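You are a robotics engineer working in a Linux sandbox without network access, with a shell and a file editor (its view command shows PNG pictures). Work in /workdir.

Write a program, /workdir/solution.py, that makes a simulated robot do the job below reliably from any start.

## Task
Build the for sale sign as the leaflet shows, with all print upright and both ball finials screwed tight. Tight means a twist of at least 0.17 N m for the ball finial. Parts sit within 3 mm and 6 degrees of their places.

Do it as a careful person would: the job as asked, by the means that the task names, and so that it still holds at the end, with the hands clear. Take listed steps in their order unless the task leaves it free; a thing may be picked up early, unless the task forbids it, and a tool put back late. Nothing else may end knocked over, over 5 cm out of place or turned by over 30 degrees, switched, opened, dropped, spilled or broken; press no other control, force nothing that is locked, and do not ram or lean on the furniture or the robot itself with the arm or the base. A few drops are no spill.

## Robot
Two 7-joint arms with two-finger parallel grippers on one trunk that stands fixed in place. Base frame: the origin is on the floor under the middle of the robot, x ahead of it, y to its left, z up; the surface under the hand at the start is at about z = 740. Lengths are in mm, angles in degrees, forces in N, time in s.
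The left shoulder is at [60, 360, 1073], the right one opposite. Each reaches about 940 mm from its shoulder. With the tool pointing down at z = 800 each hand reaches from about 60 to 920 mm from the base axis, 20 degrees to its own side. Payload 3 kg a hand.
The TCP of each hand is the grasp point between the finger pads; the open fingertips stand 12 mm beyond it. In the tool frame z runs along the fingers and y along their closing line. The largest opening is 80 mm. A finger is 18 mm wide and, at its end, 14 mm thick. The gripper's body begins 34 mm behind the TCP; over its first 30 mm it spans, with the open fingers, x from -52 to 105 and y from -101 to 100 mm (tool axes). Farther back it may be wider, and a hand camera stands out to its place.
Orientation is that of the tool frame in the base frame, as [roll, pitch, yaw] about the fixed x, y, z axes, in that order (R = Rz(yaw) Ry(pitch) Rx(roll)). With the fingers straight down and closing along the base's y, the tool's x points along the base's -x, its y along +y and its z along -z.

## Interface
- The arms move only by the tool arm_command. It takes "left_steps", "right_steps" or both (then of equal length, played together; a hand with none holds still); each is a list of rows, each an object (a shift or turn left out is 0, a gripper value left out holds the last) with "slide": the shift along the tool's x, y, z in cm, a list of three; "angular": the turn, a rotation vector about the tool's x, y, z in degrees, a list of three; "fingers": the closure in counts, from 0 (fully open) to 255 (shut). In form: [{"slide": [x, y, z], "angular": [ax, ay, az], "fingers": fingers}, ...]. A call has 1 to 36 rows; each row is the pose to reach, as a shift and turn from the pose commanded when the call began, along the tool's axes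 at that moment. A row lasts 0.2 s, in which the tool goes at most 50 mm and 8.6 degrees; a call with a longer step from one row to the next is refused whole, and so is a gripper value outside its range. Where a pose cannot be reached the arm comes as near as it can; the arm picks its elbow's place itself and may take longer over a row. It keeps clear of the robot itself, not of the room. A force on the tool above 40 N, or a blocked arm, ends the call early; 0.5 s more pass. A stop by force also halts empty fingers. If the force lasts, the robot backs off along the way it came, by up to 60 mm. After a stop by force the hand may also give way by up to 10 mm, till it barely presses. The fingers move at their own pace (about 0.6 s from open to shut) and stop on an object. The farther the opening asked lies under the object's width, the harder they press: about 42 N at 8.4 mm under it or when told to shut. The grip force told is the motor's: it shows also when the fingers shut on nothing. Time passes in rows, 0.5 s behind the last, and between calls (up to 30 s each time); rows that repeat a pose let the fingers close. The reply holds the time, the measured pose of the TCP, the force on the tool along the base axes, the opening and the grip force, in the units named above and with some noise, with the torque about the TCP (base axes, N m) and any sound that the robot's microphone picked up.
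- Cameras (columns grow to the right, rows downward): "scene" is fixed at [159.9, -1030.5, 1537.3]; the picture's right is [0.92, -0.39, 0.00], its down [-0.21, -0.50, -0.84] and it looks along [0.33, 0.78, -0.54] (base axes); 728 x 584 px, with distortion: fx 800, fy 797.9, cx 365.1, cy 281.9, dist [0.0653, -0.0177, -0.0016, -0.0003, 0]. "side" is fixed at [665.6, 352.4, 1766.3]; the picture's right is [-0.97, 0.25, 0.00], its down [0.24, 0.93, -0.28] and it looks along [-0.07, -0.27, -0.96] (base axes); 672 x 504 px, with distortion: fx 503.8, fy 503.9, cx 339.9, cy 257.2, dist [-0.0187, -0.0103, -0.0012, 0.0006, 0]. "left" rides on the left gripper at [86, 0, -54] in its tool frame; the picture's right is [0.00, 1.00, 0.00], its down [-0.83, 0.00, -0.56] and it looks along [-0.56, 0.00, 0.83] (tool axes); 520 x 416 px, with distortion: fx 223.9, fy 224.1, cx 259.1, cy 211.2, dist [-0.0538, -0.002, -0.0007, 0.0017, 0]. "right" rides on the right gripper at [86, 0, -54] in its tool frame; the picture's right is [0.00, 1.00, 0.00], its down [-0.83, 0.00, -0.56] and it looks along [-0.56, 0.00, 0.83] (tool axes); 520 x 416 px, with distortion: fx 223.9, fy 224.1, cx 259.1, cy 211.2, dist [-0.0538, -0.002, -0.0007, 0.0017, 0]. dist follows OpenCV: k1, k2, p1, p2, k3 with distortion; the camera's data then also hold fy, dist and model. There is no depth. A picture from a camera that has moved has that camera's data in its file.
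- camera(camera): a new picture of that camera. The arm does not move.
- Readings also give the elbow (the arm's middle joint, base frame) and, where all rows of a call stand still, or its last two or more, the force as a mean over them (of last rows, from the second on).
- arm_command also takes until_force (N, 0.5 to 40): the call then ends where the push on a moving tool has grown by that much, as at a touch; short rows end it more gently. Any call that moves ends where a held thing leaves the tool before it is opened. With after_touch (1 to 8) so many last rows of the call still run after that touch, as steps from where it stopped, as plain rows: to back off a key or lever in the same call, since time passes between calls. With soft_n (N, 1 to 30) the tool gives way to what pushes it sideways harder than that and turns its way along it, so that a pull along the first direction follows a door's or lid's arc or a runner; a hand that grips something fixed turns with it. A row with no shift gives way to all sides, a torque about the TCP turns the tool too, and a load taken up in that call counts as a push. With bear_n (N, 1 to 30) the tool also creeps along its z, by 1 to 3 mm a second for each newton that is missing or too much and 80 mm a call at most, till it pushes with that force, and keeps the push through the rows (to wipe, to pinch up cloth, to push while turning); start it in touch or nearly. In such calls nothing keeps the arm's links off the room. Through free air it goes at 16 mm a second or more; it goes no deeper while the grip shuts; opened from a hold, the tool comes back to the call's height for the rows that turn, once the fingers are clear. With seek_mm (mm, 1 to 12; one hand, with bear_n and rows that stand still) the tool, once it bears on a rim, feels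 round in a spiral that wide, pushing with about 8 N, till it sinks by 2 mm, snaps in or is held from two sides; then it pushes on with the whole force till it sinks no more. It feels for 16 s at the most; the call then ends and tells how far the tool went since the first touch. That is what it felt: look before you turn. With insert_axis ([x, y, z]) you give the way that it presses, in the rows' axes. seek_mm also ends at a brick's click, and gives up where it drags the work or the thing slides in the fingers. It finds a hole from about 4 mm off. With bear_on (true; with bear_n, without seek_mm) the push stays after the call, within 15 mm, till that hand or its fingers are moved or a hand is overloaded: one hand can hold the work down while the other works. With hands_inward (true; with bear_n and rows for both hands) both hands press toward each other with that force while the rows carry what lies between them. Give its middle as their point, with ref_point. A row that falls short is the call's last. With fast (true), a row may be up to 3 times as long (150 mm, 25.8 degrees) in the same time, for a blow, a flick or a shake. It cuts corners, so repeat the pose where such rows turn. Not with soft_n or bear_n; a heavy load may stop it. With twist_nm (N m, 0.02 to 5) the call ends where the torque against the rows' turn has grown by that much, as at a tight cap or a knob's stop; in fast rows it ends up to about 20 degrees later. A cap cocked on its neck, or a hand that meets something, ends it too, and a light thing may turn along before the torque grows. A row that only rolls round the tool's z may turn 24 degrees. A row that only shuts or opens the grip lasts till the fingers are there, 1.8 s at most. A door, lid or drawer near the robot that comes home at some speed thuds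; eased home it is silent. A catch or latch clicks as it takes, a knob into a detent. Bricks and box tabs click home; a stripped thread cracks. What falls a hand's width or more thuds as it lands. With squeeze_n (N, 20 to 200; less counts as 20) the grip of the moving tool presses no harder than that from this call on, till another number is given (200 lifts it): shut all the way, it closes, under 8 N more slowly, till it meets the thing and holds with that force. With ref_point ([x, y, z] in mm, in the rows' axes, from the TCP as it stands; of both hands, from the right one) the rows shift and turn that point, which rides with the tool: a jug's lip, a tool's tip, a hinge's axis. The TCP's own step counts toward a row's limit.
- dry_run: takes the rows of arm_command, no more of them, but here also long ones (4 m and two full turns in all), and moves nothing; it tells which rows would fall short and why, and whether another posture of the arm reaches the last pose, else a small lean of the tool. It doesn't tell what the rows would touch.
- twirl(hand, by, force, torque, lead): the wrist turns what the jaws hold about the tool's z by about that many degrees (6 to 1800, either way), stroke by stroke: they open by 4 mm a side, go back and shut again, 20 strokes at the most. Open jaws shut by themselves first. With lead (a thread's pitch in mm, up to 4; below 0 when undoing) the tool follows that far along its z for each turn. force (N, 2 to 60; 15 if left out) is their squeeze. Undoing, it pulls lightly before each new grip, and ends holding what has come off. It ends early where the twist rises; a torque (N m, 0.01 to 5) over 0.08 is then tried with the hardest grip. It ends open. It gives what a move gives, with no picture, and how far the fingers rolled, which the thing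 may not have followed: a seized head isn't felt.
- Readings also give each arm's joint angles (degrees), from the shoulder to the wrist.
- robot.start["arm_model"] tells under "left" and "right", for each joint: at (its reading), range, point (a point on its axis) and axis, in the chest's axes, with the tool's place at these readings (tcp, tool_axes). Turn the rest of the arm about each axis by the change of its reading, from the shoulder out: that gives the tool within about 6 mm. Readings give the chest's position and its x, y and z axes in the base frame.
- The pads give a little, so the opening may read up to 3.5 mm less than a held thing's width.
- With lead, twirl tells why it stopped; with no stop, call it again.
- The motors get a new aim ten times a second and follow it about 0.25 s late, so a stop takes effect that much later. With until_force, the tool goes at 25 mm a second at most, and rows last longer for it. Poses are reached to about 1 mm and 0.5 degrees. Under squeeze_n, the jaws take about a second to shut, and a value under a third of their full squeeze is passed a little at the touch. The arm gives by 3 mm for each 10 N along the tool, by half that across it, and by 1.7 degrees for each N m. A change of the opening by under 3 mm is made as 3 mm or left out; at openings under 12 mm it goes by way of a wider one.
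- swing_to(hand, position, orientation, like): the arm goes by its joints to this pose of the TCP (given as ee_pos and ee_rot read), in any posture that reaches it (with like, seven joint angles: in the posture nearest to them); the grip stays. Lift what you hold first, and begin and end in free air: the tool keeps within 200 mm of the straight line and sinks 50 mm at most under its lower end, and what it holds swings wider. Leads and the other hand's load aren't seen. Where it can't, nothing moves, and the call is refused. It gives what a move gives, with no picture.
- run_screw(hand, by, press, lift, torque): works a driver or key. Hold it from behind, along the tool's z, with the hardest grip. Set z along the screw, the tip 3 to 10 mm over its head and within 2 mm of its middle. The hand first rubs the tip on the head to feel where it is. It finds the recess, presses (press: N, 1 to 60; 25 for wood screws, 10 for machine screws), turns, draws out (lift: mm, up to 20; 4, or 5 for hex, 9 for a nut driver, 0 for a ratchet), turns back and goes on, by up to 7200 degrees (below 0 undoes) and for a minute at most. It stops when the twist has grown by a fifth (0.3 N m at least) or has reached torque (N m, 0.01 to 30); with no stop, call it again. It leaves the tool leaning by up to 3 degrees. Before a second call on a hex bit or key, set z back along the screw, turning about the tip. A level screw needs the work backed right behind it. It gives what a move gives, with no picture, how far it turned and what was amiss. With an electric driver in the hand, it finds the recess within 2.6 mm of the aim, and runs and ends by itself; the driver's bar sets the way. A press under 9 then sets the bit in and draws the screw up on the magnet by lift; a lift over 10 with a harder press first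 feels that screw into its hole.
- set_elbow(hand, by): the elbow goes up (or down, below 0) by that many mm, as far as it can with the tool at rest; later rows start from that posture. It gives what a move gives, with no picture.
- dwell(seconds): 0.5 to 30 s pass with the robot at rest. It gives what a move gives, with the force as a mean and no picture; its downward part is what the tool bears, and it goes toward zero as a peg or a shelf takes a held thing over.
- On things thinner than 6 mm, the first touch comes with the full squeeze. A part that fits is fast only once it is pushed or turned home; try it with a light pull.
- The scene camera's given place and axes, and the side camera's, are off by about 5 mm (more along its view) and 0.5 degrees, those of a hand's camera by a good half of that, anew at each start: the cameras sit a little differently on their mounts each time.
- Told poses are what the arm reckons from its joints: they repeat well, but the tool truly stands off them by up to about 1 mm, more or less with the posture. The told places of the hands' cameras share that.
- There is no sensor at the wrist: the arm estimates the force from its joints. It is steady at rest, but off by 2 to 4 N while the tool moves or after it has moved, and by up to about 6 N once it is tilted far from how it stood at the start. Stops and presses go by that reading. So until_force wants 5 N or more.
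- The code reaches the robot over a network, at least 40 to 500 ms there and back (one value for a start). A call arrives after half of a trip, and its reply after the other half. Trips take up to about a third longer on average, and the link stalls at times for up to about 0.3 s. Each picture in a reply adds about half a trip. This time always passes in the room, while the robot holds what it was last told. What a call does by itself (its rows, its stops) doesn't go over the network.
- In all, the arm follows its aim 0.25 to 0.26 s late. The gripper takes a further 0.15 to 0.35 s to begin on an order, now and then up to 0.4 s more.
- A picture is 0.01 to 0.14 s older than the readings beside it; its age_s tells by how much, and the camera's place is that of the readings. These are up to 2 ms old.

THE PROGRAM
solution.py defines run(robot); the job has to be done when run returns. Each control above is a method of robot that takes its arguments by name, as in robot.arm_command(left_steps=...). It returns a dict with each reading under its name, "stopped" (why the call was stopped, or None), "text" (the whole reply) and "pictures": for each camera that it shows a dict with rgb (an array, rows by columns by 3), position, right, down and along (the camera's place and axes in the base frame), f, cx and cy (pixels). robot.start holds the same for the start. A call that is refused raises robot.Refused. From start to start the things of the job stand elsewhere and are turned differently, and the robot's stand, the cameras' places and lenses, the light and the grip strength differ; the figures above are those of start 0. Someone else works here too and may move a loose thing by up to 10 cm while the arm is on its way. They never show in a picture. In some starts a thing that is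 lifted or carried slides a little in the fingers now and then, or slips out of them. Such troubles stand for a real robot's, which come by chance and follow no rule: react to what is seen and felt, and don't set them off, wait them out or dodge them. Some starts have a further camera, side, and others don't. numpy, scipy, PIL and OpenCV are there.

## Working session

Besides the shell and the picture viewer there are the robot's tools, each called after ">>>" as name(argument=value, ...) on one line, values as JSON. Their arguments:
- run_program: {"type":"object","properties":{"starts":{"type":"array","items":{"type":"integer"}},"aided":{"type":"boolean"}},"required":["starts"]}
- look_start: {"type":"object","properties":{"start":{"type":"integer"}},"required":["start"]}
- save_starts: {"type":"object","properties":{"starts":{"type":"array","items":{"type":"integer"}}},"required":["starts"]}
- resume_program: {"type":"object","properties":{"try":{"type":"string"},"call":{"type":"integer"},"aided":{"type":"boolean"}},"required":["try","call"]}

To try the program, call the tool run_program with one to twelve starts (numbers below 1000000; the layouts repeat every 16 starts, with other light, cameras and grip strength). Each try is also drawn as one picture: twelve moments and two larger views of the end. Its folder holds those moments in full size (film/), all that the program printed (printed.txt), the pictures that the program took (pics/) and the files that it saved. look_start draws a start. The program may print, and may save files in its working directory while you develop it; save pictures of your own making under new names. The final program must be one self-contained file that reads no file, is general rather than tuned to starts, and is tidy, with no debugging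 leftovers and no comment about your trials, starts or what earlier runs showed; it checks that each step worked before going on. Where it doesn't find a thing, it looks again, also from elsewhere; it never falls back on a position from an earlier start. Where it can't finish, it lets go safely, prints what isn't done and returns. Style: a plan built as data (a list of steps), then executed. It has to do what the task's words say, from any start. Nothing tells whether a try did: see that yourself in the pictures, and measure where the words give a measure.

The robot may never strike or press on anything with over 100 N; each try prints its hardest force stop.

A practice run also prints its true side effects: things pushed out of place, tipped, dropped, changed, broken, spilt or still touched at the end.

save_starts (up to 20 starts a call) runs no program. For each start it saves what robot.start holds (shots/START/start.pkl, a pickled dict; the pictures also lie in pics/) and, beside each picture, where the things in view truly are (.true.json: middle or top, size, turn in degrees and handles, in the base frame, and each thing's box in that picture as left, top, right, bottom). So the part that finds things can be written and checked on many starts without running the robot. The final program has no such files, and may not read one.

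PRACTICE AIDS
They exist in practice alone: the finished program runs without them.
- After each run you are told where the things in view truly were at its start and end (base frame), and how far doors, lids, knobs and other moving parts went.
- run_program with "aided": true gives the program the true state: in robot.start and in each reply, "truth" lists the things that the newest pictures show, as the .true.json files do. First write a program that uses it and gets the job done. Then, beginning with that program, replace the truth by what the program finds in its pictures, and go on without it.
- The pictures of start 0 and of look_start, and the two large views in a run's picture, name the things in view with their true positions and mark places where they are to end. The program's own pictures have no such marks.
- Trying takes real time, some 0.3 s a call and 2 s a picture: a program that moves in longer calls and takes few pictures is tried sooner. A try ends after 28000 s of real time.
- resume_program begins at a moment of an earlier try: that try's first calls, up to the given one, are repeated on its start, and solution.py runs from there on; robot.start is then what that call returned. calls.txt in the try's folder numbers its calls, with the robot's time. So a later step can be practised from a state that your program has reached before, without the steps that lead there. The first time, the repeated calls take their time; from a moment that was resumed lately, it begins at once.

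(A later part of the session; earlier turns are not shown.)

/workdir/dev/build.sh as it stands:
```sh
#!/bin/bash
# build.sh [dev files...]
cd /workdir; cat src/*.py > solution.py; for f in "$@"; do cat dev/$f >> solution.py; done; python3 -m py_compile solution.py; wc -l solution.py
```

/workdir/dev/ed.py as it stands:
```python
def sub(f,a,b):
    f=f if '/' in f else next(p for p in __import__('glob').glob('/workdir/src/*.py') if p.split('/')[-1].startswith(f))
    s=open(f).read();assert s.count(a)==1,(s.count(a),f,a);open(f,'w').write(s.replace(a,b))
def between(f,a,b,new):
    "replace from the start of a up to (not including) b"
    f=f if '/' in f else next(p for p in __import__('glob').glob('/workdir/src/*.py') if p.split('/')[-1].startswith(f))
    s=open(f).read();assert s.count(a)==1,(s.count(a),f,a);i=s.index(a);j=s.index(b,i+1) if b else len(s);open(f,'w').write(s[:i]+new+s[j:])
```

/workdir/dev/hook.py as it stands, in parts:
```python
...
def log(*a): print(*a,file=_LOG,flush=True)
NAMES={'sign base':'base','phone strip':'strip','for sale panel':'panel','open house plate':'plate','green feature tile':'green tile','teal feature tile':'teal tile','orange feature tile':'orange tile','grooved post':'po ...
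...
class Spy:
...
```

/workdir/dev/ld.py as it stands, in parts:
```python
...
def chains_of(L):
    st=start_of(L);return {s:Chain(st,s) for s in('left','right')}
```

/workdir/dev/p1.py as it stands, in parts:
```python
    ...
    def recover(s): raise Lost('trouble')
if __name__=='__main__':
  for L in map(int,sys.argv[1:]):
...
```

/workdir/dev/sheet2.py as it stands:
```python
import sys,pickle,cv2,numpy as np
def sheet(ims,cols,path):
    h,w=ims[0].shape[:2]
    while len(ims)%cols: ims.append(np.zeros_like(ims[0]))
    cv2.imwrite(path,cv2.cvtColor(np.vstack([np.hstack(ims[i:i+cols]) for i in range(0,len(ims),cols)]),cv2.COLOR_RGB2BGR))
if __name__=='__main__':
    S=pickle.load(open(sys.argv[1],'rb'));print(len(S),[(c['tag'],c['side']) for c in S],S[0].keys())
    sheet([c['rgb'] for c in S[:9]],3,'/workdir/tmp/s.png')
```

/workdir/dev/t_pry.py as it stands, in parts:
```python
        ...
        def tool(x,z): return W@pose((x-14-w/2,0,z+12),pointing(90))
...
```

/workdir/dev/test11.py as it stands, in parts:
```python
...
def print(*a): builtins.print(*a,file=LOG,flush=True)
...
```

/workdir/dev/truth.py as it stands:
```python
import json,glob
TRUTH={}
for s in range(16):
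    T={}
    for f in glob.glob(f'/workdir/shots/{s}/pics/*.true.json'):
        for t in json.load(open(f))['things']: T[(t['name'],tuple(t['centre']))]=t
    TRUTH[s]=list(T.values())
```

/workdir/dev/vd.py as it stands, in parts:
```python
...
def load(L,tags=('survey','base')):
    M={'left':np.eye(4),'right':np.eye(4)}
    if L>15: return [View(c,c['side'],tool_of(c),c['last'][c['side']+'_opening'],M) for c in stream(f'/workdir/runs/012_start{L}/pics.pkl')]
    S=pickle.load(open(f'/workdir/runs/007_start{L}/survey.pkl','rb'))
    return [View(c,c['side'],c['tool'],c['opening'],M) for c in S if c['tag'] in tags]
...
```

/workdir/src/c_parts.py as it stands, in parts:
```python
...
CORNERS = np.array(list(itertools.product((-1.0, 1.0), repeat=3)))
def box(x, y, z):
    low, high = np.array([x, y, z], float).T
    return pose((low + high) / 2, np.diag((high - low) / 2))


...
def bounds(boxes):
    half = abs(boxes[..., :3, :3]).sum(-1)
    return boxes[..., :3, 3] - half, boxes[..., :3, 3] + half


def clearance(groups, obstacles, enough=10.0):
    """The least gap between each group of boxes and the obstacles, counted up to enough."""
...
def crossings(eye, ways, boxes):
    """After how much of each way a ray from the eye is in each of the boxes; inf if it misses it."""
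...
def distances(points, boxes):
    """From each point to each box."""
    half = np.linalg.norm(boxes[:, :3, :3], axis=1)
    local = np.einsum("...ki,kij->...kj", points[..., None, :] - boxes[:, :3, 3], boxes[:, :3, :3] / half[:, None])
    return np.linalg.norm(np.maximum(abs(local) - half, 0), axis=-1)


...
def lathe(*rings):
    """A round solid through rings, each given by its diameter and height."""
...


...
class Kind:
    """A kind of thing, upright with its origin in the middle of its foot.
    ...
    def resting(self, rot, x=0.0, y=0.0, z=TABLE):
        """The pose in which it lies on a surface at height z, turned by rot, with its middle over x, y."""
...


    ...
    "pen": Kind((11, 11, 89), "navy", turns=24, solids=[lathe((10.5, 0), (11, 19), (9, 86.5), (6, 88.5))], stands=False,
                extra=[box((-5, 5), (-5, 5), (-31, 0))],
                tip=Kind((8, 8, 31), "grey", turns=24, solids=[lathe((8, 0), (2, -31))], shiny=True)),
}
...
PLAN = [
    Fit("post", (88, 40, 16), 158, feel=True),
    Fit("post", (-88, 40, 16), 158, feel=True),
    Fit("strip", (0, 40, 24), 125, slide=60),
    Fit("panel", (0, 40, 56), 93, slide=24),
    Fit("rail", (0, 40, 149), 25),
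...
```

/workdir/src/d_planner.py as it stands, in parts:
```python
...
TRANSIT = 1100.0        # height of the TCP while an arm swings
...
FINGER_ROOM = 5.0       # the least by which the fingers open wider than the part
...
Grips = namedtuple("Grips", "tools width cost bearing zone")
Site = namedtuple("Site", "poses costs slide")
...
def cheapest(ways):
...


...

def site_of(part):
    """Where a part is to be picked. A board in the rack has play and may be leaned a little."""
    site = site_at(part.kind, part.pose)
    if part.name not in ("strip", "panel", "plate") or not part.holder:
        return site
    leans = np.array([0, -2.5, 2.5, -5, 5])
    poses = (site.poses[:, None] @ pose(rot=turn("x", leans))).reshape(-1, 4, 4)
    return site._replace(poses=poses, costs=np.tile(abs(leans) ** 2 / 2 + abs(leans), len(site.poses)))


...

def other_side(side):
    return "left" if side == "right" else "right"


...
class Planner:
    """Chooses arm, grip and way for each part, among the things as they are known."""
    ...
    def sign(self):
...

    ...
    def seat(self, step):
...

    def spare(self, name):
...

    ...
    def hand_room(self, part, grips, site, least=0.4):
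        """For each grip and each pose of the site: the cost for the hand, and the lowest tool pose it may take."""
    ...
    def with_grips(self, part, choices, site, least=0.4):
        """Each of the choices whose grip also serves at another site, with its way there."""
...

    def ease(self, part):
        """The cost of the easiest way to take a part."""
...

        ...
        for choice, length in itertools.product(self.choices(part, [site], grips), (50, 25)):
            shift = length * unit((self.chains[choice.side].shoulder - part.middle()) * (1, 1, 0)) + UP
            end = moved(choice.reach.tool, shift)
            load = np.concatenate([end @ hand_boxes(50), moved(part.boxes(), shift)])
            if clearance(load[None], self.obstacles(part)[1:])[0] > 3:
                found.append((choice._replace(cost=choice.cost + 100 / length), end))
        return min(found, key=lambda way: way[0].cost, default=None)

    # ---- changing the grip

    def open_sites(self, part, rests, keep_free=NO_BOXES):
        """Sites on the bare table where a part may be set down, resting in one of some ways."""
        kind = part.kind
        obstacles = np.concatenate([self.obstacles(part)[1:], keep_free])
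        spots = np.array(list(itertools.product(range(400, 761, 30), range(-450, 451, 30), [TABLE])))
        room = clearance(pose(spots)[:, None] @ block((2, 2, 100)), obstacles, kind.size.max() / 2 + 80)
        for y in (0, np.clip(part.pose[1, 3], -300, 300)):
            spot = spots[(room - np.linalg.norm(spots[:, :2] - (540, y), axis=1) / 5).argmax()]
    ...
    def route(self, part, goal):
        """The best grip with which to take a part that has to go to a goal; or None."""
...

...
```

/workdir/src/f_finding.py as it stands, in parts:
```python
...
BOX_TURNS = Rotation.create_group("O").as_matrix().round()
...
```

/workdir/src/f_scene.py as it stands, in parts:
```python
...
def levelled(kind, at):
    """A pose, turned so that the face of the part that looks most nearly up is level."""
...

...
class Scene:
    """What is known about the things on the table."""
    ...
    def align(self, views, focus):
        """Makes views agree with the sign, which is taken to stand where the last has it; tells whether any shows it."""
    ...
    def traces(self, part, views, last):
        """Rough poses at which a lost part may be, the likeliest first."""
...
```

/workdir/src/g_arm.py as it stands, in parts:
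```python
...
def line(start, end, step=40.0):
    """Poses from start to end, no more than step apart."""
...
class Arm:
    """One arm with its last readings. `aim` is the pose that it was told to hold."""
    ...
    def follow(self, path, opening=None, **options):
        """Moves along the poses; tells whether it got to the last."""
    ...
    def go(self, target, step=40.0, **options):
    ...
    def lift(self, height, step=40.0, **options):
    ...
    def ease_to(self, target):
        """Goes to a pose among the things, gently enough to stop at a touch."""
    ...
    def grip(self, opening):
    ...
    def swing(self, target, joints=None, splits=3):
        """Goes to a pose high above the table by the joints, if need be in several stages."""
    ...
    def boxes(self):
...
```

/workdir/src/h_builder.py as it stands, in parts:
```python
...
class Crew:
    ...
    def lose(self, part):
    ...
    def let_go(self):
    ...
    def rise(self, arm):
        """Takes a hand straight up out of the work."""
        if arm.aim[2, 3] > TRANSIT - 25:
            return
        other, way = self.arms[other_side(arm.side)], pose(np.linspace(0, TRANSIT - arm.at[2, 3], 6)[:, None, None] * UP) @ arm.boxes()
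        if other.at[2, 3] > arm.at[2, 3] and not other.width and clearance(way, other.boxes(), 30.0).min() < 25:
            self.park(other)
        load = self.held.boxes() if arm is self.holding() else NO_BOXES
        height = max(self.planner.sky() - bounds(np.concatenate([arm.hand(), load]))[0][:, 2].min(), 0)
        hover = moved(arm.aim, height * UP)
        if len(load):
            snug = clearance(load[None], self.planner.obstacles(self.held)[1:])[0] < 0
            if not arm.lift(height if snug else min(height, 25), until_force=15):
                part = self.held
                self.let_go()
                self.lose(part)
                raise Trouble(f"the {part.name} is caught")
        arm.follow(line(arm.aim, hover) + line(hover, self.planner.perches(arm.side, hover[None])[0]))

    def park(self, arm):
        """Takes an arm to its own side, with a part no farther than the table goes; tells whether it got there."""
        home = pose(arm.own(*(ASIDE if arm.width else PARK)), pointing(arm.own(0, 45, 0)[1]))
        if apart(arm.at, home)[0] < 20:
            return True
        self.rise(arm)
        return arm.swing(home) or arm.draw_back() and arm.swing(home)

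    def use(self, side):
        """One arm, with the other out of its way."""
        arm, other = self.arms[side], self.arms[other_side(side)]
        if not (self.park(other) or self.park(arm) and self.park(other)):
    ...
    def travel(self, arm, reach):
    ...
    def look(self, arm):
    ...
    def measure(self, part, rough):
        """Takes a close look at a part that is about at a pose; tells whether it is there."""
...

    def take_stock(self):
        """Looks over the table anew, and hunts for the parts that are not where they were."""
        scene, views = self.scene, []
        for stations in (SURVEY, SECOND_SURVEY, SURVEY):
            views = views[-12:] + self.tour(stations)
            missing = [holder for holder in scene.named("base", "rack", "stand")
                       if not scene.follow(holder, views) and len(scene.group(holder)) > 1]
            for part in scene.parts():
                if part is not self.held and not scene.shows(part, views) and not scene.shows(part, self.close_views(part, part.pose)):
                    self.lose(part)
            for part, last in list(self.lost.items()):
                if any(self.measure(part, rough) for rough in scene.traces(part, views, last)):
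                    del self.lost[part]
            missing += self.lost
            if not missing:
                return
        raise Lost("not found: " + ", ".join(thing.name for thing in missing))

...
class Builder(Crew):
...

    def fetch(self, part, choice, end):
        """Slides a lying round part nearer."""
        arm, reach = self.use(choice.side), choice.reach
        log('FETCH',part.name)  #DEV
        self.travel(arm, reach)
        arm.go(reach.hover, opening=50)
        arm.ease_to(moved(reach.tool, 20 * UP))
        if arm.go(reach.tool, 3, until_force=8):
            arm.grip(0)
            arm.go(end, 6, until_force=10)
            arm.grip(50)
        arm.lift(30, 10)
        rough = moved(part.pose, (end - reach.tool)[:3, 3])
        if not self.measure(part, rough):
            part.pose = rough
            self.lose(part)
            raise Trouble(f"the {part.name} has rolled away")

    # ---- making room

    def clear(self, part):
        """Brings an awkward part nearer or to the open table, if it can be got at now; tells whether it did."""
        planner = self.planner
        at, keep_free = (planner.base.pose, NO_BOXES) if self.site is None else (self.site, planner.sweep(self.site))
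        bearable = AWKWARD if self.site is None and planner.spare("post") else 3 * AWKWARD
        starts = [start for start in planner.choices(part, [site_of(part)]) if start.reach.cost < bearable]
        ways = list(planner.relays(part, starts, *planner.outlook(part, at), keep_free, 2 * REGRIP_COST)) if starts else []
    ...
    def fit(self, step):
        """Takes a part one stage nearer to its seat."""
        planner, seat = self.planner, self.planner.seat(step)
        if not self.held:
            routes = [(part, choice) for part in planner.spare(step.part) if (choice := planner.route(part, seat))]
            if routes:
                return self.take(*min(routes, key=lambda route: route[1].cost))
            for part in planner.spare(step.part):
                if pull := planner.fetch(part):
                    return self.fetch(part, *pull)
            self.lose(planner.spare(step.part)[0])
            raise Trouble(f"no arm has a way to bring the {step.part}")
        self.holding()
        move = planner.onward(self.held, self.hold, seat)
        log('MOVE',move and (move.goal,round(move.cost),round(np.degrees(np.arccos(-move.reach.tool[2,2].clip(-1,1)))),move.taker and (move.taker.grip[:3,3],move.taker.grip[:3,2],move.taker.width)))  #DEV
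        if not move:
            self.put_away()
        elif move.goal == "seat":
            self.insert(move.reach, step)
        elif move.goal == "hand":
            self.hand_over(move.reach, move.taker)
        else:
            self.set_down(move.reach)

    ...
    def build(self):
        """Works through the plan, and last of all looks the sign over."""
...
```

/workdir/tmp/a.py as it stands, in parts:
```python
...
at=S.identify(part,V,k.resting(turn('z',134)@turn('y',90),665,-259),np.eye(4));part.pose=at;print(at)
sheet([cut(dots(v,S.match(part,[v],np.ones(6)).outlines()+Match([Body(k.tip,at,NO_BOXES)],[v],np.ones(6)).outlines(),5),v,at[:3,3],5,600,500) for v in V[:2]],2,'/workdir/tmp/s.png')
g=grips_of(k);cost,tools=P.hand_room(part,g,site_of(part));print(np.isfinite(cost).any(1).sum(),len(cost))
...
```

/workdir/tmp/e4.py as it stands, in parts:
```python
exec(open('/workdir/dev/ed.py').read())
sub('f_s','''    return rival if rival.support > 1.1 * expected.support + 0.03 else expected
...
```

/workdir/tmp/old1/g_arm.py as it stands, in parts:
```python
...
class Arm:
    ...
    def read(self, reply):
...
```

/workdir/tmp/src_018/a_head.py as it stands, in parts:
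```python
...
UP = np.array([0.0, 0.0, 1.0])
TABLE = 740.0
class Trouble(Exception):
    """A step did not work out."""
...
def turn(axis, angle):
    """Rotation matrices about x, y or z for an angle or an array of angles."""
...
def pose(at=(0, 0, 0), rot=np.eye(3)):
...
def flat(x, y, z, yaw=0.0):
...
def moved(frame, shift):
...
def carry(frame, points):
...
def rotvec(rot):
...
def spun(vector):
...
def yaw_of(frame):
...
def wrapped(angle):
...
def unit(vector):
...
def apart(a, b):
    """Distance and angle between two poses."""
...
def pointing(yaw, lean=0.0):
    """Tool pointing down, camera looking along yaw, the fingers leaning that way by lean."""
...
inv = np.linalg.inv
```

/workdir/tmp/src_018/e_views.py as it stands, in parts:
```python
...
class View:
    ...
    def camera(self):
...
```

```bash
cd /workdir && cat > tmp/e1.py <<'EOF'
exec(open('/workdir/dev/ed.py').read())
sub('h_','''                return True
            arm.lift(7, 4)
        return False
''','''                return True
            poked = arm.at
            caught = not arm.lift(7, 2, until_force=12)
            if caught:
                return arm.go(poked, 2)
        return False
''')
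sub('h_','for rough in scene.traces(part, views, last)):','for rough in scene.traces(part, views, last) + [last]):')
sub('c_','''                extra=[box((-5, 5), (-5, 5), (-31, 0))],
                tip=Kind((8, 8, 31), "grey", turns=24, solids=[lathe((8, 0), (2, -31))], shiny=True)),''','''                extra=[box((-5.4, 5.4), (-5.4, 5.4), (-31, 0))],
                tip=Kind((11, 11, 31), "grey", turns=24, solids=[lathe((11, 0), (10.5, -21), (2, -31))], shiny=True)),''')

# ---- planner
sub('d_','''def site_of(part):''','''def just(at):
    """A site of one pose."""
    return Site(at[None], np.zeros(1), 0.0)


def site_of(part):''')
sub('d_','''def other_side(side):''','''def presses(part):
    """Ways to bear on a lying part with the fingertips, as grips. A wide part gets the two tips apart, to steer it."""
    body, opening = part.boxes()[:1], 80.0 * too_wide(part.kind)
    offsets = np.where(part.kind.size > 30, 0.3 * part.kind.size, 5.0)
    shifts = np.array(list(itertools.product(*[(0, -by, by) if abs(rise) < 0.7 else (0,) for by, rise in zip(offsets, part.pose[2])])))
    spots = (part.middle() + shifts @ part.pose[:3, :3].T) * (1, 1, 0) + TRANSIT * UP
    spots[:, 2] -= crossings(spots, -UP, body)[:, 0].clip(0, TRANSIT)
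    yaws, leans = np.array(list(itertools.product(range(0, 360, 15), (0, -20, 20, -40, 40, 55)))).T
    rots = pointing(yaws + yaw_of(part.pose), leans)
    edges = np.einsum("nij,nj->ni", rots, np.outer(np.sign(leans), (-9, 0, 0)) + (0, 0, 12))
    tools = pose(spots[:, None] - edges, rots)
    tips = spots[:, None] + np.array([-1, 1])[:, None, None, None] * 0.6 * opening * rots[:, :, 1]
    s, r = np.nonzero(distances(tips, body).max((0, -1)) < 4)
    cost = np.linalg.norm(shifts / offsets, axis=1)[s] * 2
    return Grips(inv(part.pose) @ tools[s, r], np.full(len(s), opening - FINGER_ROOM), cost, r, s)


def too_wide(kind):
    """Whether a thing cannot be pinched at all while it lies flat."""
    return np.median(kind.size) > 70


def sides_of(base):
    """The four sides of the base, each as a frame on the table with its x into the base, and its length."""
    for angle in range(0, 360, 90):
        depth, length, _ = abs(turn("z", angle)) @ base.kind.size
        yield base.pose @ flat(0, 0, 0, angle) @ pose((-depth / 2, 0, 0)), length


def tipping(board, wall):
    """Tool poses along which the shut fingertips push a flat board against a wall, and tip it up on its long edge there."""
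    local = carry(inv(wall) @ board.boxes()[0], CORNERS)
    angle, radius = np.radians(np.linspace(0, 90, 25)), board.kind.size[2] - 3
    x = np.r_[local[:, 0].min() - 8, -radius * np.cos(angle) - 4.5 * np.sin(angle)]
    z = np.r_[0, (radius - 0.5) * np.sin(angle)]
    return wall @ pose(np.c_[x - 14, np.full(len(x), local[:, 1].mean()), z + 12.6])


def other_side(side):''')
sub('d_','''    # ---- changing the grip
''','''    def tip_up(self, board, wall):
        """The choice with which a hand tips a flat board up against a wall; or None."""
        path = tipping(board, wall)[[0, 1, 7, 13, 19, 25], :3, 3]
        tools = pose(path[0], wall[:3, :3] @ pointing(np.array([90, -90])))
        grips = Grips(inv(board.pose) @ tools, np.full(2, -FINGER_ROOM), np.zeros(2), np.arange(2), np.zeros(2))
        return cheapest(self.choices(board, [just(moved(board.pose, at - path[0])) for at in path], grips))

    def wall_by(self, board):
        """The side of the base along which a board lies flat, with the choice that tips it up there; or None."""
        for wall, length in sides_of(self.base):
            local = carry(inv(wall) @ board.boxes()[0], CORNERS)
            (_, y, _), (x, _, z) = local.mean(0), local.max(0)
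            square = np.ptp(local[:, 0]) < board.kind.size[2] + 18
            if square and -28 < x < 2 and abs(y) < length / 2 - 40 and z < 7 and (choice := self.tip_up(board, wall)):
                return wall, choice
        return None

    def berths(self, board):
        """Poses by the sides of the base from which a flat board can be tipped up, and poses short of them; with their costs."""
        twin, flats = copy.copy(board), [turn("z", yaw) @ turn("x", np.copysign(90, board.pose[2, 1])) for yaw in (-90, 90)]
        later = Planner(self.chains, [twin if thing is board else thing for thing in self.things], self.clutter, self.shunned)
        for (wall, length), y, rot in itertools.product(sides_of(self.base), (0, -50, 50, -100, 100), flats):
            spot = carry(wall, (-board.kind.size[2] / 2 - 12, y, 0))
            twin.pose = board.kind.resting(wall[:3, :3] @ rot, *spot[:2])
            angle = abs(wrapped(yaw_of(twin.pose) - yaw_of(board.pose)))
            if abs(y) < length / 2 - 55 and angle < 100 and (choice := later.tip_up(twin, wall)):
                yield choice.cost + angle / 15, twin.pose
                yield choice.cost + angle / 15 + 25, moved(twin.pose, -45 * wall[:3, 0])

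    def clearings(self, part):
        """Poses to which a lying part might be slid to have more room round it, with their costs."""
        kind, obstacles = part.kind, self.obstacles(part)[1:]
        along = kind.round and abs(part.pose[2, 2]) < 0.7
        ways = np.outer((1, -1), unit(part.pose[:3, 2] * (1, 1, 0))) if along else turn("z", np.arange(0, 360, 20))[:, :, 0]
        tall = obstacles[bounds(obstacles)[1][:, 2] > TABLE + 60]
        for shift in np.multiply.outer((20, 40, 70, 100, 140, 190, 250, 330), ways).reshape(-1, 3):
            at = moved(part.pose, shift)
            down = kind.resting(levelled(kind, at)[:3, :3], *(part.middle() + shift)[:2])
            gap = clearance((down @ kind.boxes)[None], obstacles, 40.0)[0]
            cramped = np.maximum(140 - distances(part.middle() + shift, tall), 0).max(initial=0)
            remote = max(np.linalg.norm((part.middle() + shift - (540, 0, 0)) * (1, 0.5, 0)) - 140, 0)
            yield 50 + (40 - max(gap, 0)) ** 2 / 80 + cramped / 4 + remote / 5, down if gap > 0 else at

    def drag(self, part):
        """A press on a lying part, and the pose to which it slides the part to get at it better; or None."""
        kind, obstacles = part.kind, self.obstacles(part)[1:]
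        starts = self.choices(part, [just(part.pose)], presses(part)) if np.ptp(bounds(part.boxes()[0]), axis=0)[2] < 60 else []
        gaps = clearance(obstacles[:, None], part.boxes(), 4.0)
        ends = [*self.clearings(part), *(self.berths(part) if too_wide(kind) else [])] if starts else []
        found = []
        for cost, end in sorted(((cost + apart(part.pose @ kind.centre, end @ kind.centre)[0] / 40, end) for cost, end in ends),
                                key=lambda way: way[0]):
            path = [slid(part, end, share) for share in np.linspace(0, 1, 21)[1:]]
            free = (clearance(obstacles[:, None], np.concatenate([at @ kind.boxes for at in path]), 4.0) > gaps.clip(None, 2) - 1.5).all()
            choices = starts if free and len(found) < 4 else []
            for at in path[0], path[4], path[9], path[14], end:
                choices = [choice._replace(cost=choice.cost + way.cost / 4) for choice, way in self.with_grips(part, choices, just(at))]
            if choices:
                found.append((cost + cheapest(choices).cost, cheapest(choices), end))
        return min(found, key=lambda way: way[0])[1:] if found else None

    # ---- changing the grip
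''')
sub('d_','''def too_wide(kind):''','''def slid(part, end, share):
    """The pose of a part after this share of a level slide that takes it over a pose."""
    middle, angle = part.middle(), rotvec(end[:3, :3] @ part.pose[:3, :3].T)[2]
    shift = ((end @ part.kind.centre)[:3, 3] - middle) * (1, 1, 0)
    return flat(*(middle + share * shift), share * angle) @ pose(-middle) @ part.pose


def too_wide(kind):''')

# ---- builder
sub('h_','''        self.let_go()
        if not self.measure(part, reach.part):
            part.pose = reach.part
            self.lose(part)
            raise Trouble(f"the {part.name} has not stayed where it was set down")
''','''        self.let_go()
        self.expect(part, reach.part)
''')
sub('h_','''    def take_stock(self):''','''    def expect(self, part, rough):
        """Finds a part again that has just been moved to about a pose."""
        if not self.measure(part, rough):
            part.pose = rough
            self.lose(part)
            raise Trouble(f"the {part.name} has not stayed where it was put")

    def take_stock(self):''')
between('h_','    def fetch(self, part, choice, end):','    # ---- making room','''    # ---- getting at parts that cannot be picked as they lie

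    def fetch(self, part, choice, end):
        """Slides a lying round part nearer."""
        arm, reach = self.use(choice.side), choice.reach
        log('FETCH',part.name)  #DEV
        self.travel(arm, reach)
        arm.go(reach.hover, opening=50)
        arm.ease_to(moved(reach.tool, 20 * UP))
        if arm.go(reach.tool, 3, until_force=8):
            arm.grip(0)
            arm.go(end, 6, until_force=10)
            arm.grip(50)
        arm.lift(30, 10)
        self.expect(part, moved(part.pose, (end - reach.tool)[:3, 3]))

    def touch_down(self, arm, choice, tool):
        """Brings the fingertips down till they touch what lies under a pose; tells whether they do so about there."""
        self.planner.shunned.append(choice.reach.tool)
        arm.go(choice.reach.hover, opening=choice.width + FINGER_ROOM)
        arm.ease_to(moved(tool, 12 * UP))
        return not arm.lift(-20, 1.5, until_force=5.5) and arm.at[2, 3] < tool[2, 3] + 7

    def drag(self, part, choice, end):
        """Slides a lying part toward a pose by bearing on it with the fingertips."""
        arm, start = self.use(choice.side), choice.reach.tool
        log('DRAG',part.name,choice.side,round(choice.cost),part.middle(),(end@part.kind.centre)[:3,3],round(apart(part.pose,end)[1]),'tilt',round(np.degrees(np.arccos(-start[2,2].clip(-1,1)))))  #DEV
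        self.travel(arm, choice.reach)
        if self.touch_down(arm, choice, start):
            path = line(arm.aim, slid(part, end, 1) @ inv(part.pose) @ arm.aim, 3)
            arm.follow([arm.aim] * 2 + path, bear_n=8, insert_axis=(-arm.aim[2, :3]).tolist())
        rough = moved(end, (arm.at - slid(part, end, 1) @ choice.grip)[:3, 3] * (1, 1, 0))
        arm.lift(30, 10)
        self.expect(part, rough)

    def tip_up(self, board, wall, choice):
        """Stands a flat board up against a side of the base."""
        arm, base = self.use(choice.side), self.scene.base
        log('TIP',choice.side,round(choice.cost))  #DEV
        self.travel(arm, choice.reach)
        arm.go(choice.reach.hover, opening=80)
        wall, rot = inv(base.pose) @ wall, choice.reach.tool[:3, :3]
        if not self.scene.align([self.look(arm)], board.boxes()):
            raise Trouble("the base is not where it was")
        wall = base.pose @ wall
        path = pose(tipping(board, wall)[:, :3, 3], rot)
        if self.touch_down(arm, choice, path[0]):
            path[:, 2, 3] += arm.at[2, 3] + 0.6 - path[0, 2, 3]
            arm.follow(line(arm.aim, path[1], 4) + list(path[2:]))
        arm.lift(8, 2)
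        arm.lift(30, 10)
        upright = spun(90 * wall[:3, 1]) @ board.pose[:3, :3]
        self.expect(board, board.kind.resting(upright, *(path[-1, :2, 3] + 14 * wall[:2, 0])))

    def coax(self, part):
        """Does one thing toward getting a part where it can be picked, if anything can be done; tells whether it did."""
        planner = self.planner
        for plan, act in ((planner.fetch, self.fetch), (planner.wall_by, self.tip_up), (planner.drag, self.drag)):
            if not part.holder and (way := plan(part)):
                act(part, *way)
                return True
        return False

''')
sub('h_','''            for part in planner.spare(step.part):
                if pull := planner.fetch(part):
                    return self.fetch(part, *pull)
''','''            if any(self.coax(part) for part in planner.spare(step.part)):
                return
''')
sub('d_','''        for wall, length in sides_of(self.base):
            local''','''        for wall, length in sides_of(self.base) if too_wide(board.kind) else ():
            local''')
EOF
python3 tmp/e1.py && dev/build.sh hook.py && python3 -c "
import pickle;print(pickle.load(open('/workdir/tmp/pen90.pkl','rb')))"; ls runs | tail -30 | tr '\n' ' '; cat dev/dr.py | head -30
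```

```text
2730 solution.py
[[-8.93300905e-15  6.80728187e-01 -7.32536099e-01  6.97403892e+02]
 [ 8.30076075e-15  7.32536099e-01  6.80728187e-01 -2.88856316e+02]
 [ 1.00000000e+00 -1.31212840e-17 -1.21939843e-14  7.45500000e+02]
 [ 0.00000000e+00  0.00000000e+00  0.00000000e+00  1.00000000e+00]]
022_start78 023_start78 024_start75 025_start78 026_start79 026_start80 026_start81 026_start82 026_start83 026_start84 026_start90 027_start0 028_start0 029_start0 030_start0 031_start0 032_start0 033_start0 034_start0 035_start0 036_start0 037_start0 038_start0 039_start0 040_start0 041_start0 042_start0 043_start0 044_start0 045_start0 # dr.py RUN... : drops and how the part came to rest
exec(open('/workdir/dev/rv.py').read())
import re
for run in sys.argv[1:]:
    n=0;jobs=[];prev=''
    for l in open(rundir(run)+'/log.txt'):
        m=re.match(r'  #(\d+)',l)
        if m: n=int(m[1]);prev=l
        if l.startswith('TAKE'): name=re.match(r'TAKE ([a-z ]+) (left|right)',l)[1];n0=n
        if l.startswith('HAUL'): name='rod'
        if l.startswith('TROUBLE') and 'slipped' in l: jobs.append((n,name,prev.split()[2],eval(re.search(r'\[.*?\]',prev)[0]),n-n0))
    if not jobs: continue
    A=pics(run)
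    for n,name,how,at,dn in jobs:
        T=[t for c in A if n<c['n']<n+45 for t in true_of(c,name)]
        t=min(T,key=lambda t:np.linalg.norm(np.array(t['centre'])[:2]-at[:2]),default=None)
        print(run[-2:],n,name,how,dn,np.round(at).astype(int),'->',t and (np.round(np.array(t['centre'])-(at[0],at[1],740)).astype(int),t['tilt']))
```

```bash
cd /workdir && cat > dev/snap.py <<'EOF'
# snapshots of the table before each take, per layout
src=open('/workdir/dev/p1.py').read().split("if __name__")[0];exec(src)
class Snap(Mock):
    snaps=None
    def fit(s,step):
        if not s.held and step not in s.snaps:
            s.snaps[step]=[(t.name,t.pose,t.fitted,[PLAN.index(x) for x in t.steps],t.holder and s.scene.things.index(t.holder)) for t in s.scene.things]
        return super().fit(step)
for L in map(int,sys.argv[1:]):
    B=Snap(L);B.snaps={};t0=time.time()
    try: B.build()
    except Lost as e: print('LOST',e)
    pickle.dump({PLAN.index(k):v for k,v in B.snaps.items()},open(f'/workdir/tmp/snap_{L}.pkl','wb'));print(L,round(time.time()-t0),flush=True)
EOF
(python3 dev/snap.py 0 1 2 3 4 5 6 7 > tmp/snapa.txt 2>&1 &); timeout 570 python3 dev/snap.py 8 9 10 11 12 13 14 15; cat tmp/snapa.txt
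```

```text
8 41
9 38
10 74
11 43
12 70
13 83
14 59
15 40
0 52
1 77
2 59
3 55
4 56
5 64
```

```bash
cd /workdir && cat > dev/dp.py <<'EOF'
# dp.py SEED0 SEED1 [name]: random drop poses; is there a route, or a way to one?
exec(open('/workdir/dev/ld.py').read())
def load(L,k):
    S=Scene({});snap=pickle.load(open(f'/workdir/tmp/snap_{L}.pkl','rb'))[k]
    for t,(name,p,fitted,steps,h) in zip(S.things,snap): t.pose,t.fitted,t.steps,t.holder=p,fitted,tuple(PLAN[i] for i in steps),h and S.things[h]
    return S,Planner(chains_of(L),S.things)
def rest_on(P,part,rot,x,y,rng):
    "drop at x,y: try the table, a top, or a lean"
    k=part.kind;O=P.obstacles(part)
    at=k.resting(rot,x,y)
    if clearance((at@k.boxes)[None],O[1:])[0]>0: return at,'table'
    under=O[1:][(bounds(O[1:])[1][:,2]<TABLE+30)&(distances(np.array([x,y,TABLE+5]),O[1:])==0)]
    if len(under):
        at=k.resting(rot,x,y,bounds(under)[1][:,2].max()+.01)
        return (at,'top') if clearance((at@k.boxes)[None],O[1:])[0]>=0 else (None,'')
    if k.size.max()<45: return None,''
    best=None
    for a in range(5,50,3):
        for d in range(0,360,10):
            r=spun(a*np.array([np.cos(np.radians(d)),np.sin(np.radians(d)),0]))@rot;at=k.resting(r,x,y)
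            if clearance((at@k.boxes)[None],O[1:])[0]>0: return at,'lean'
    return None,''
def sample(seed,name=None):
    rng=np.random.default_rng(seed);L=seed%16
    ks=[k for k,s in enumerate(PLAN) if isinstance(s,Fit) and (not name or name in s.part)];k=rng.choice(ks);S,P=load(L,k);step=PLAN[k]
    part=P.spare(step.part)[0];home=part.middle();seat=carry(S.base.pose,step.seat);part.holder=None
    while True:
        u=rng.random();c=home if u<.4 else seat if u<.8 else home+(seat-home)*rng.random()
        x,y=c[:2]+rng.normal(0,rng.choice([35,70,130 if part.kind.round else 70]),2)
        if x<330 or abs(y)>480: continue
        sz=part.kind.size;rots=[turn('y',90)] if part.kind.round else [r for r in BOX_TURNS if abs(r[2])@sz<sz.min()+13]
        at,how=rest_on(P,part,turn('z',rng.random()*360)@rots[rng.integers(len(rots))],x,y,rng)
        if at is not None: part.pose=at;return S,P,part,step,how
def play(seed,name=None):
    S,P,part,step,how=sample(seed,name);t0=time.time();out=[f'{seed} {part.name} {how} {carry(inv(S.base.pose),part.middle()).round().astype(int)} x{part.middle()[0]:.0f}']
    for _ in range(7):
        r=P.route(part,P.seat(step))
        if r: out.append(f'OK{r.cost:.0f}');break
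        if w:=P.fetch(part): part.pose=moved(part.pose,(w[1]-w[0].reach.tool)[:3,3]*(1,1,0));out.append('fetch')
        elif w:=P.wall_by(part):
            wall=w[0];path=tipping(part,wall);part.pose=part.kind.resting(spun(90*wall[:3,1])@part.pose[:3,:3],*(path[-1,:2,3]+14*wall[:2,0]));out.append(f'tip{w[1].cost:.0f}')
        elif w:=P.drag(part):
            out.append(f'drag{w[0].cost:.0f}/{apart(part.pose@part.kind.centre,w[1]@part.kind.centre)[0]:.0f}');P.shunned.append(w[0].reach.tool);part.pose=w[1]
        else: out.append('STUCK');break
    else: out.append('ENDLESS')
    print(*out,f'{time.time()-t0:.0f}s',flush=True)
if __name__=='__main__':
    for seed in range(int(sys.argv[1]),int(sys.argv[2])): play(seed,(sys.argv[3:]+[None])[0])
EOF
sleep 60; (timeout 450 python3 dev/dp.py 0 30 panel > tmp/dpa.txt 2>&1 &); timeout 450 python3 dev/dp.py 100 200 > tmp/dpb.txt 2>&1; cat tmp/dpa.txt; grep -c OK tmp/dpb.txt; grep -Ev "x[0-9]+ OK" tmp/dpb.txt
```

```text
0 panel lean [-7 85 42] x723 STUCK 2s
1 panel lean [-36  85  38] x730 STUCK 2s
2 panel lean [-21  94  58] x716 OK34 2s
3 panel top [ 111 -372   22] x790 drag1/251 tip6 OK1 5s
4 panel lean [-166   59   28] x754 drag3/20 drag3/20 drag4/40 drag2/20 drag3/20 drag2/20 drag3/20 ENDLESS 17s
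5 panel top [146  -2  26] x730 drag1/70 drag0/20 drag0/20 drag0/20 drag0/20 drag0/20 drag0/20 ENDLESS 17s
6 panel lean [-84 198  15] x473 drag0/101 drag0/20 drag0/20 drag0/20 drag0/20 drag0/20 drag0/20 ENDLESS 21s
7 panel top [-309  131   22] x780 drag0/251 drag0/190 drag1/140 drag1/40 drag0/20 drag1/20 drag0/20 ENDLESS 17s
8 panel lean [-424   10   15] x843 drag4/101 STUCK 4s
9 panel lean [-237   71   24] x691 drag0/20 drag0/20 drag2/20 drag0/20 drag0/20 drag0/20 drag0/40 ENDLESS 17s
10 panel top [-211  239   22] x832 drag4/70 drag16/188 drag11/45 tip19 OK29 11s
11 panel lean [-253  122   14] x706 drag0/71 drag0/20 drag0/20 drag1/20 drag0/20 drag1/20 drag0/20 ENDLESS 17s
12 panel lean [-322 -148   20] x762 drag1/102 drag0/140 drag0/100 drag0/20 drag0/20 drag0/20 drag0/20 ENDLESS 20s
13 panel lean [163  85  69] x662 OK30 2s
14 panel lean [-178  -71   23] x623 drag0/20 drag0/20 drag1/20 drag0/20 STUCK 14s
15 panel top [ 60 -63  26] x636 drag0/40 drag0/20 drag0/20 drag1/20 drag0/20 drag1/20 drag0/20 ENDLESS 24s
16 panel lean [-354  181   21] x819 drag1/140 drag0/20 drag0/20 drag1/20 drag1/20 drag2/20 drag1/20 ENDLESS 20s
17 panel lean [-263  100   33] x749 STUCK 2s
18 panel lean [-244  164   21] x791 drag1/40 drag0/20 drag0/20 drag1/20 drag1/20 drag1/20 drag2/20 ENDLESS 19s
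19 panel lean [ 21 101  37] x414 STUCK 2s
20 panel lean [-398 -164   18] x875 drag1/20 drag3/40 drag3/40 drag3/40 drag3/40 drag1/70 drag1/40 ENDLESS 22s
21 panel table [102 178   2] x545 drag0/40 drag0/20 drag0/20 drag0/20 drag0/20 drag0/20 drag0/20 ENDLESS 23s
22 panel lean [430 105  19] x774 drag1/199 drag3/45 tip7 OK0 8s
23 panel top [-311  171   22] x820 drag1/100 drag0/20 drag0/20 drag0/20 drag0/20 drag0/20 drag0/20 ENDLESS 21s
24 panel lean [ 72 114  33] x806 STUCK 2s
25 panel top [-353   32   22] x654 drag0/141 drag0/40 drag0/20 drag0/20 drag0/20 drag0/20 drag0/20 ENDLESS 21s
26 panel lean [-109  121   52] x714 OK35 2s
27 panel lean [ 35 117  44] x715 STUCK 2s
28 panel top [-197 -141   22] x679 drag0/20 drag0/20 drag0/20 drag0/20 drag0/20 drag0/20 drag0/20 ENDLESS 24s
29 panel top [206 153  22] x592 drag0/155 tip7 OK29 7s
89
105 panel lean [-41 151  33] x768 STUCK 2s
115 orange tile top [ 53 -26  27] x511 STUCK 7s
116 panel top [-299 -124   22] x801 drag0/20 drag0/70 drag0/20 drag0/20 drag0/20 drag0/20 drag0/20 ENDLESS 19s
121 panel lean [-200   72   24] x691 drag0/40 drag0/20 drag0/20 drag0/20 drag0/20 drag0/20 drag0/20 ENDLESS 15s
146 pack lean [ -2 104  21] x726 drag5/20 drag11/42 drag7/40 drag7/20 drag11/20 drag8/20 drag12/20 ENDLESS 12s
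161 pen top [155  55  30] x697 drag1/70 OK5 8s
164 plate table [ -31 -106    2] x563 drag0/20 OK38 3s
165 orange tile top [-81 -51  27] x751 drag5/100 OK55 11s
173 holder lean [  71 -109   27] x860 drag19/141 OK62 3s
176 panel lean [-452  102   19] x740 drag3/191 drag1/190 drag1/140 drag1/20 drag1/20 drag1/20 drag1/20 ENDLESS 22s
180 panel table [-441  -23    2] x971 STUCK 2s
185 panel top [-310    7   22] x628 drag0/20 drag0/20 drag0/20 drag0/20 drag0/20 drag0/20 drag0/20 ENDLESS 20s
188 finial top [44  8 36] x613 drag1/250 OK4 10s
191 post lean [-48 114  27] x807 drag7/72 drag26/20 OK45 12s
194 pen table [ 90 190   6] x811 STUCK 4s
195 panel top [  98 -347   22] x773 drag0/191 drag0/20 drag0/75 tip6 OK2 11s
196 panel lean [-65 126  19] x689 drag4/43 drag2/20 drag5/20 drag3/20 drag3/20 drag4/20 drag3/20 ENDLESS 19s
197 pen table [  -7 -142    6] x850 STUCK 3s
```

```bash
cd /workdir && cat > tmp/t1.py <<'EOF'
exec(open('/workdir/dev/dp.py').read().split("if __name__")[0])
def top(P,part,extra=(),title=''):
    im=np.full((400,520,3),255,np.uint8);px=lambda p:np.c_[260-p[:,1]/2.2,(1080-p[:,0])/2.2].round().astype(np.int32)
    for b,col in [(b,(0,0,0) if bounds(b)[1][2]<TABLE+30 else (200,0,0)) for b in P.obstacles(part)[1:]]+[(part.boxes()[0],(0,0,255))]+[(e,(0,160,0)) for e in extra]:
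        cv2.polylines(im,[cv2.convexHull(px(carry(b,CORNERS)))],True,col,1)
    cv2.putText(im,title,(4,14),0,.5,(0,0,0));return im
if __name__=='__main__':
  from sheet2 import sheet
  ims=[]
  for seed in (21,23,7,12,28,25):
    S,P,part,step,how=sample(seed,'panel');b=list(P.berths(part))[::2]
    print(seed,[round(c) for c,_ in b]);ims.append(top(P,part,[at@part.kind.boxes[0] for _,at in b],str(seed)))
  sheet(ims,3,'/workdir/tmp/s.png')
EOF
python3 tmp/t1.py
```

```text
21 []
23 [9, 9, 9, 11]
7 [8, 8, 8, 12]
12 [12, 13, 12, 13, 12, 13, 8]
28 [9, 9, 9, 11]
25 [7]
```

View /workdir/tmp/s.png

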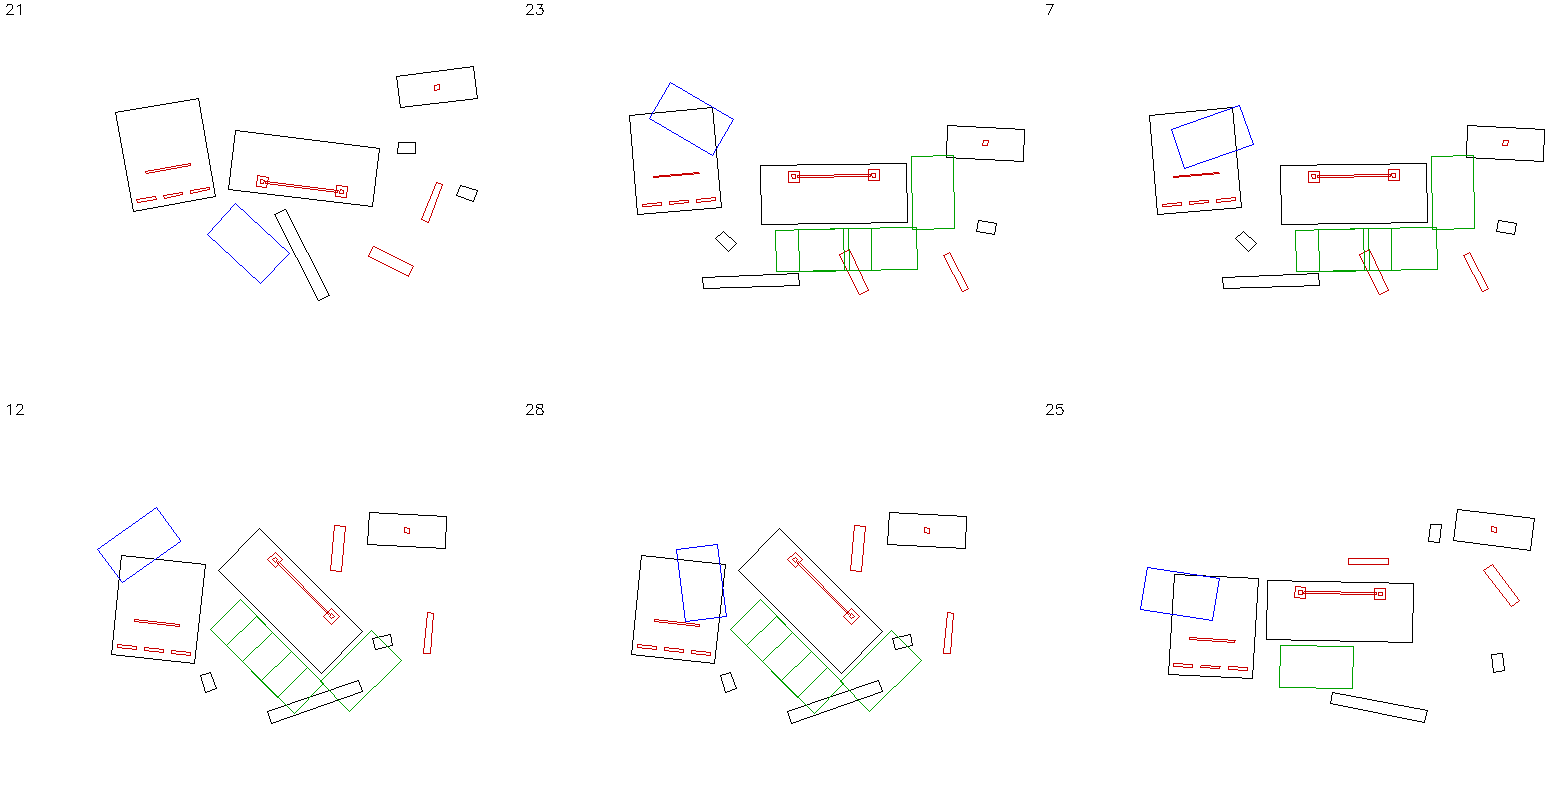

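```bash
cd /workdir && cat > dev/t_corner.py <<'EOF'
def run(robot):
    robot=Spy(robot)
    A={s:Arm(robot,s) for s in('left','right')};L=A['left']
    def tr(name):
        for cam in ('left','scene','side'):
            t=[t for t in robot.camera(camera=cam)['truth'] if NAMES.get(t['name'])==name]
            if t: return (np.array(t[0]['centre']),t[0]['tilt'],t[0]['yaw'])
    A['right'].swing(pose((400,-450,1100),pointing(-45)))
    L.swing(pose((400,350,1100),pointing(0)))
    def attempt(d,lean,sq,skew=0):
        p=tr('panel');P=flat(*p[0][:2],TABLE,p[2])
        cs=[(sx,sy) for sx in(-1,1) for sy in(-1,1)];sx,sy=min(cs,key=lambda c:carry(P,(80*c[0],46*c[1],0))[0])
        inward=P[:3,:3]@unit(np.array([-sx,-sy,0.]));yaw=np.degrees(np.arctan2(inward[1],inward[0]))+skew
        rot=pointing(yaw,lean);tool=pose(carry(P,(80*sx,46*sy,0))+d*inward+(0,0,16),rot)
        L.swing(moved(tool,(0,0,200)));L.grip(80);L.go(moved(tool,(0,0,10)));L.lift(-20,1,until_force=5);L.lift(1.0)
        L.follow([L.aim],0,squeeze_n=sq);print('shut',d,lean,sq,L.opening,p,tr('panel'))
        L.lift(20,2);print(' up20',L.opening,tr('panel'));L.lift(40,5);print(' up60',L.opening,tr('panel'))
        L.lift(-55,5,until_force=6);L.grip(80);L.lift(150)
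    attempt(20,0,20);attempt(20,0,200);attempt(10,0,20)
EOF
dev/build.sh hook.py t_corner.py
```

```text
2749 solution.py
```

>>> resume_program(try="runs/027_start0", call=79, aided=true)

```text
start 0: the program ran to its end; ended at 232 s after 47 calls; force stops 0; side effects: none; picture: runs/046_start0/film.png
truly, at the start (base frame, mm): sign base middle [638.0, -2.0, 827.0], turned -90.0 degrees; phone strip middle [718.0, 334.0, 762.0], turned -91.0 degrees; for sale panel middle [778.0, 333.0, 792.0], turned -91.0 degrees; open house plate middle [658.0, 335.0, 765.0], turned -91.0 degrees; green feature tile middle [597.0, 276.0, 769.0], turned -91.0 degrees; teal feature tile middle [599.0, 396.0, 769.0], turned -91.0 degrees; orange feature tile middle [598.0, 336.0, 769.0], turned -91.0 degrees; grooved post middle [776.0, -229.0, 816.0], turned -94.0 degrees; grooved post middle [768.0, -348.0, 816.0], turned -94.0 degrees; top rail middle [509.0, 93.0, 747.0], turned -81.0 degrees; card holder middle [777.0, -77.0, 757.0], turned 16.0 degrees; business card pack middle [642.0, -411.0, 765.0], turned -8.0 degrees; desk pen middle [772.0, -288.0, 806.0], turned -94.0 degrees; ball finial middle [499.0, -233.0, 752.0], turned 46.0 degrees; ball finial middle [765.0, -173.0, 752.0], turned 178.0 degrees; slotted panel holder middle [688.0, 335.0, 750.0], turned -91.0 degrees
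truly, at the end (base frame, mm): sign base middle [638.0, -3.0, 827.0], turned -90.0 degrees; phone strip middle [721.0, 335.0, 762.0], turned -90.0 degrees; for sale panel middle [537.0, 231.0, 742.0], turned -79.0 degrees; open house plate middle [661.0, 335.0, 765.0], turned -90.0 degrees; green feature tile middle [601.0, 275.0, 769.0], turned -90.0 degrees; teal feature tile middle [600.0, 395.0, 769.0], turned -90.0 degrees; orange feature tile middle [600.0, 335.0, 769.0], turned -90.0 degrees; grooved post middle [776.0, -229.0, 816.0], turned -94.0 degrees; grooved post middle [768.0, -348.0, 816.0], turned -94.0 degrees; top rail middle [431.0, 35.0, 747.0], turned -81.0 degrees; card holder middle [777.0, -77.0, 757.0], turned 16.0 degrees; business card pack middle [642.0, -411.0, 765.0], turned -8.0 degrees; desk pen middle [772.0, -288.0, 806.0], turned -94.0 degrees; ball finial middle [464.0, -236.0, 752.0], turned 125.0 degrees; ball finial middle [765.0, -173.0, 752.0], turned 178.0 degrees; slotted panel holder middle [691.0, 335.0, 750.0], turned -90.0 degrees
shut 20 0 20 0.0 (array([472., 278., 742.]), 90, -62.0) (array([504., 265., 742.]), 90, -64.0)
 up20 0.0 (array([504., 265., 742.]), 90, -64.0)
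 up60 0.0 (array([504., 265., 742.]), 90, -64.0)
shut 20 0 200 0.0 (array([504., 265., 742.]), 90, -64.0) (array([528., 244., 742.]), 90, -71.0)
 up20 0.0 (array([528., 244., 742.]), 90, -71.0)
 up60 0.0 (array([528., 244., 742.]), 90, -71.0)
shut 10 0 20 0.0 (array([528., 244., 742.]), 90, -71.0) (array([537., 231., 742.]), 90, -78.0)
 up20 0.0 (array([537., 231., 742.]), 90, -79.0)
 up60 0.0 (array([537., 231., 742.]), 90, -79.0)
```

```bash
cd /workdir && ls -d runs/*/ | wc -l; for r in runs/0[12]*; do [ -f $r/log.txt ] && grep -q slipped $r/log.txt && echo ${r#runs/}; done | tr '\n' ' ' > tmp/dl.txt; cat tmp/dl.txt; timeout 500 python3 dev/dr.py $(cat tmp/dl.txt) 2>&1 | tail -30 | cut -c1-150
```

```text
91
016_start0 016_start3 017_start64 017_start67 018_start73 018_start74 026_start80 026_start81 026_start84 026_start90 t0 67 holder arm_c 13 [756 -84 901] -> (array([  6, -23,  12]), 90)
t3 68 post swing 14 [ 583  -48 1111] -> (array([84, 66, 12]), 90)
t3 477 finial swing 30 [ 357 -582 1102] -> (array([316, 160,  12]), 92)
64 291 panel arm_c 11 [778 335 867] -> (array([ 5, -3, 52]), 7)
64 381 rail arm_c 12 [509  94 920] -> (array([-23,   0,   7]), 180)
67 601 holder swing 30 [ 330 -600 1101] -> (array([  70, -174,   12]), 90)
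73 231 rail arm_c 13 [ 405 -171  995] -> (array([-14,  -6,   7]), 0)
74 800 holder arm_c 15 [ 491 -420  896] -> (array([-3, -6, 17]), 0)
80 567 orange tile arm_c 32 [596  24 813] -> (array([ 2,  0, 35]), 0)
81 69 holder arm_c 16 [401  30 865] -> (array([ 46, -35,  12]), 90)
84 496 orange tile arm_c 12 [647 280 872] -> (array([ 0,  2, 29]), 0)
90 188 finial arm_c 15 [ 405    5 1004] -> (array([157, 132,  12]), 92)
90 259 post arm_c 30 [ 604 -209  940] -> (array([ 0, -1, 82]), 0)
90 354 strip arm_c 11 [805 278 808] -> (array([ -4, -75,  22]), 0)
90 729 orange tile arm_c 12 [682 212 862] -> (array([ 1, -2, 29]), 0)
90 1088 pen swing 14 [ 734 -327 1125] -> (array([-58,  59,   6]), 90)
```

```bash
cd /workdir && cat > tmp/t2.py <<'EOF'
exec(open('/workdir/tmp/t1.py').read().split("if __name__=='__main__':\n  from")[0])
from sheet2 import sheet
ims=[]
for seed in (115,146,194,197,173,191):
    S,P,part,step,how=sample(seed);g=presses(part);st=P.choices(part,[just(part.pose)],g)
    cost,tools=P.hand_room(part,g,just(part.pose))
    print(seed,part.name,len(g.cost),'room',np.isfinite(cost).sum(),'starts',len(st),'ease',round(P.ease(part)));ims.append(top(P,part,[],str(seed)))
sheet(ims,3,'/workdir/tmp/s.png')
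EOF
python3 tmp/t2.py
```

```text
Traceback (most recent call last):
  File "/workdir/tmp/t2.py", line 7, in <module>
    print(seed,part.name,len(g.cost),'room',np.isfinite(cost).sum(),'starts',len(st),'ease',round(P.ease(part)));ims.append(top(P,part,[],str(seed)))
                                                                                            ~~~~~^^^^^^^^^^^^^^
OverflowError: cannot convert float infinity to integer
```

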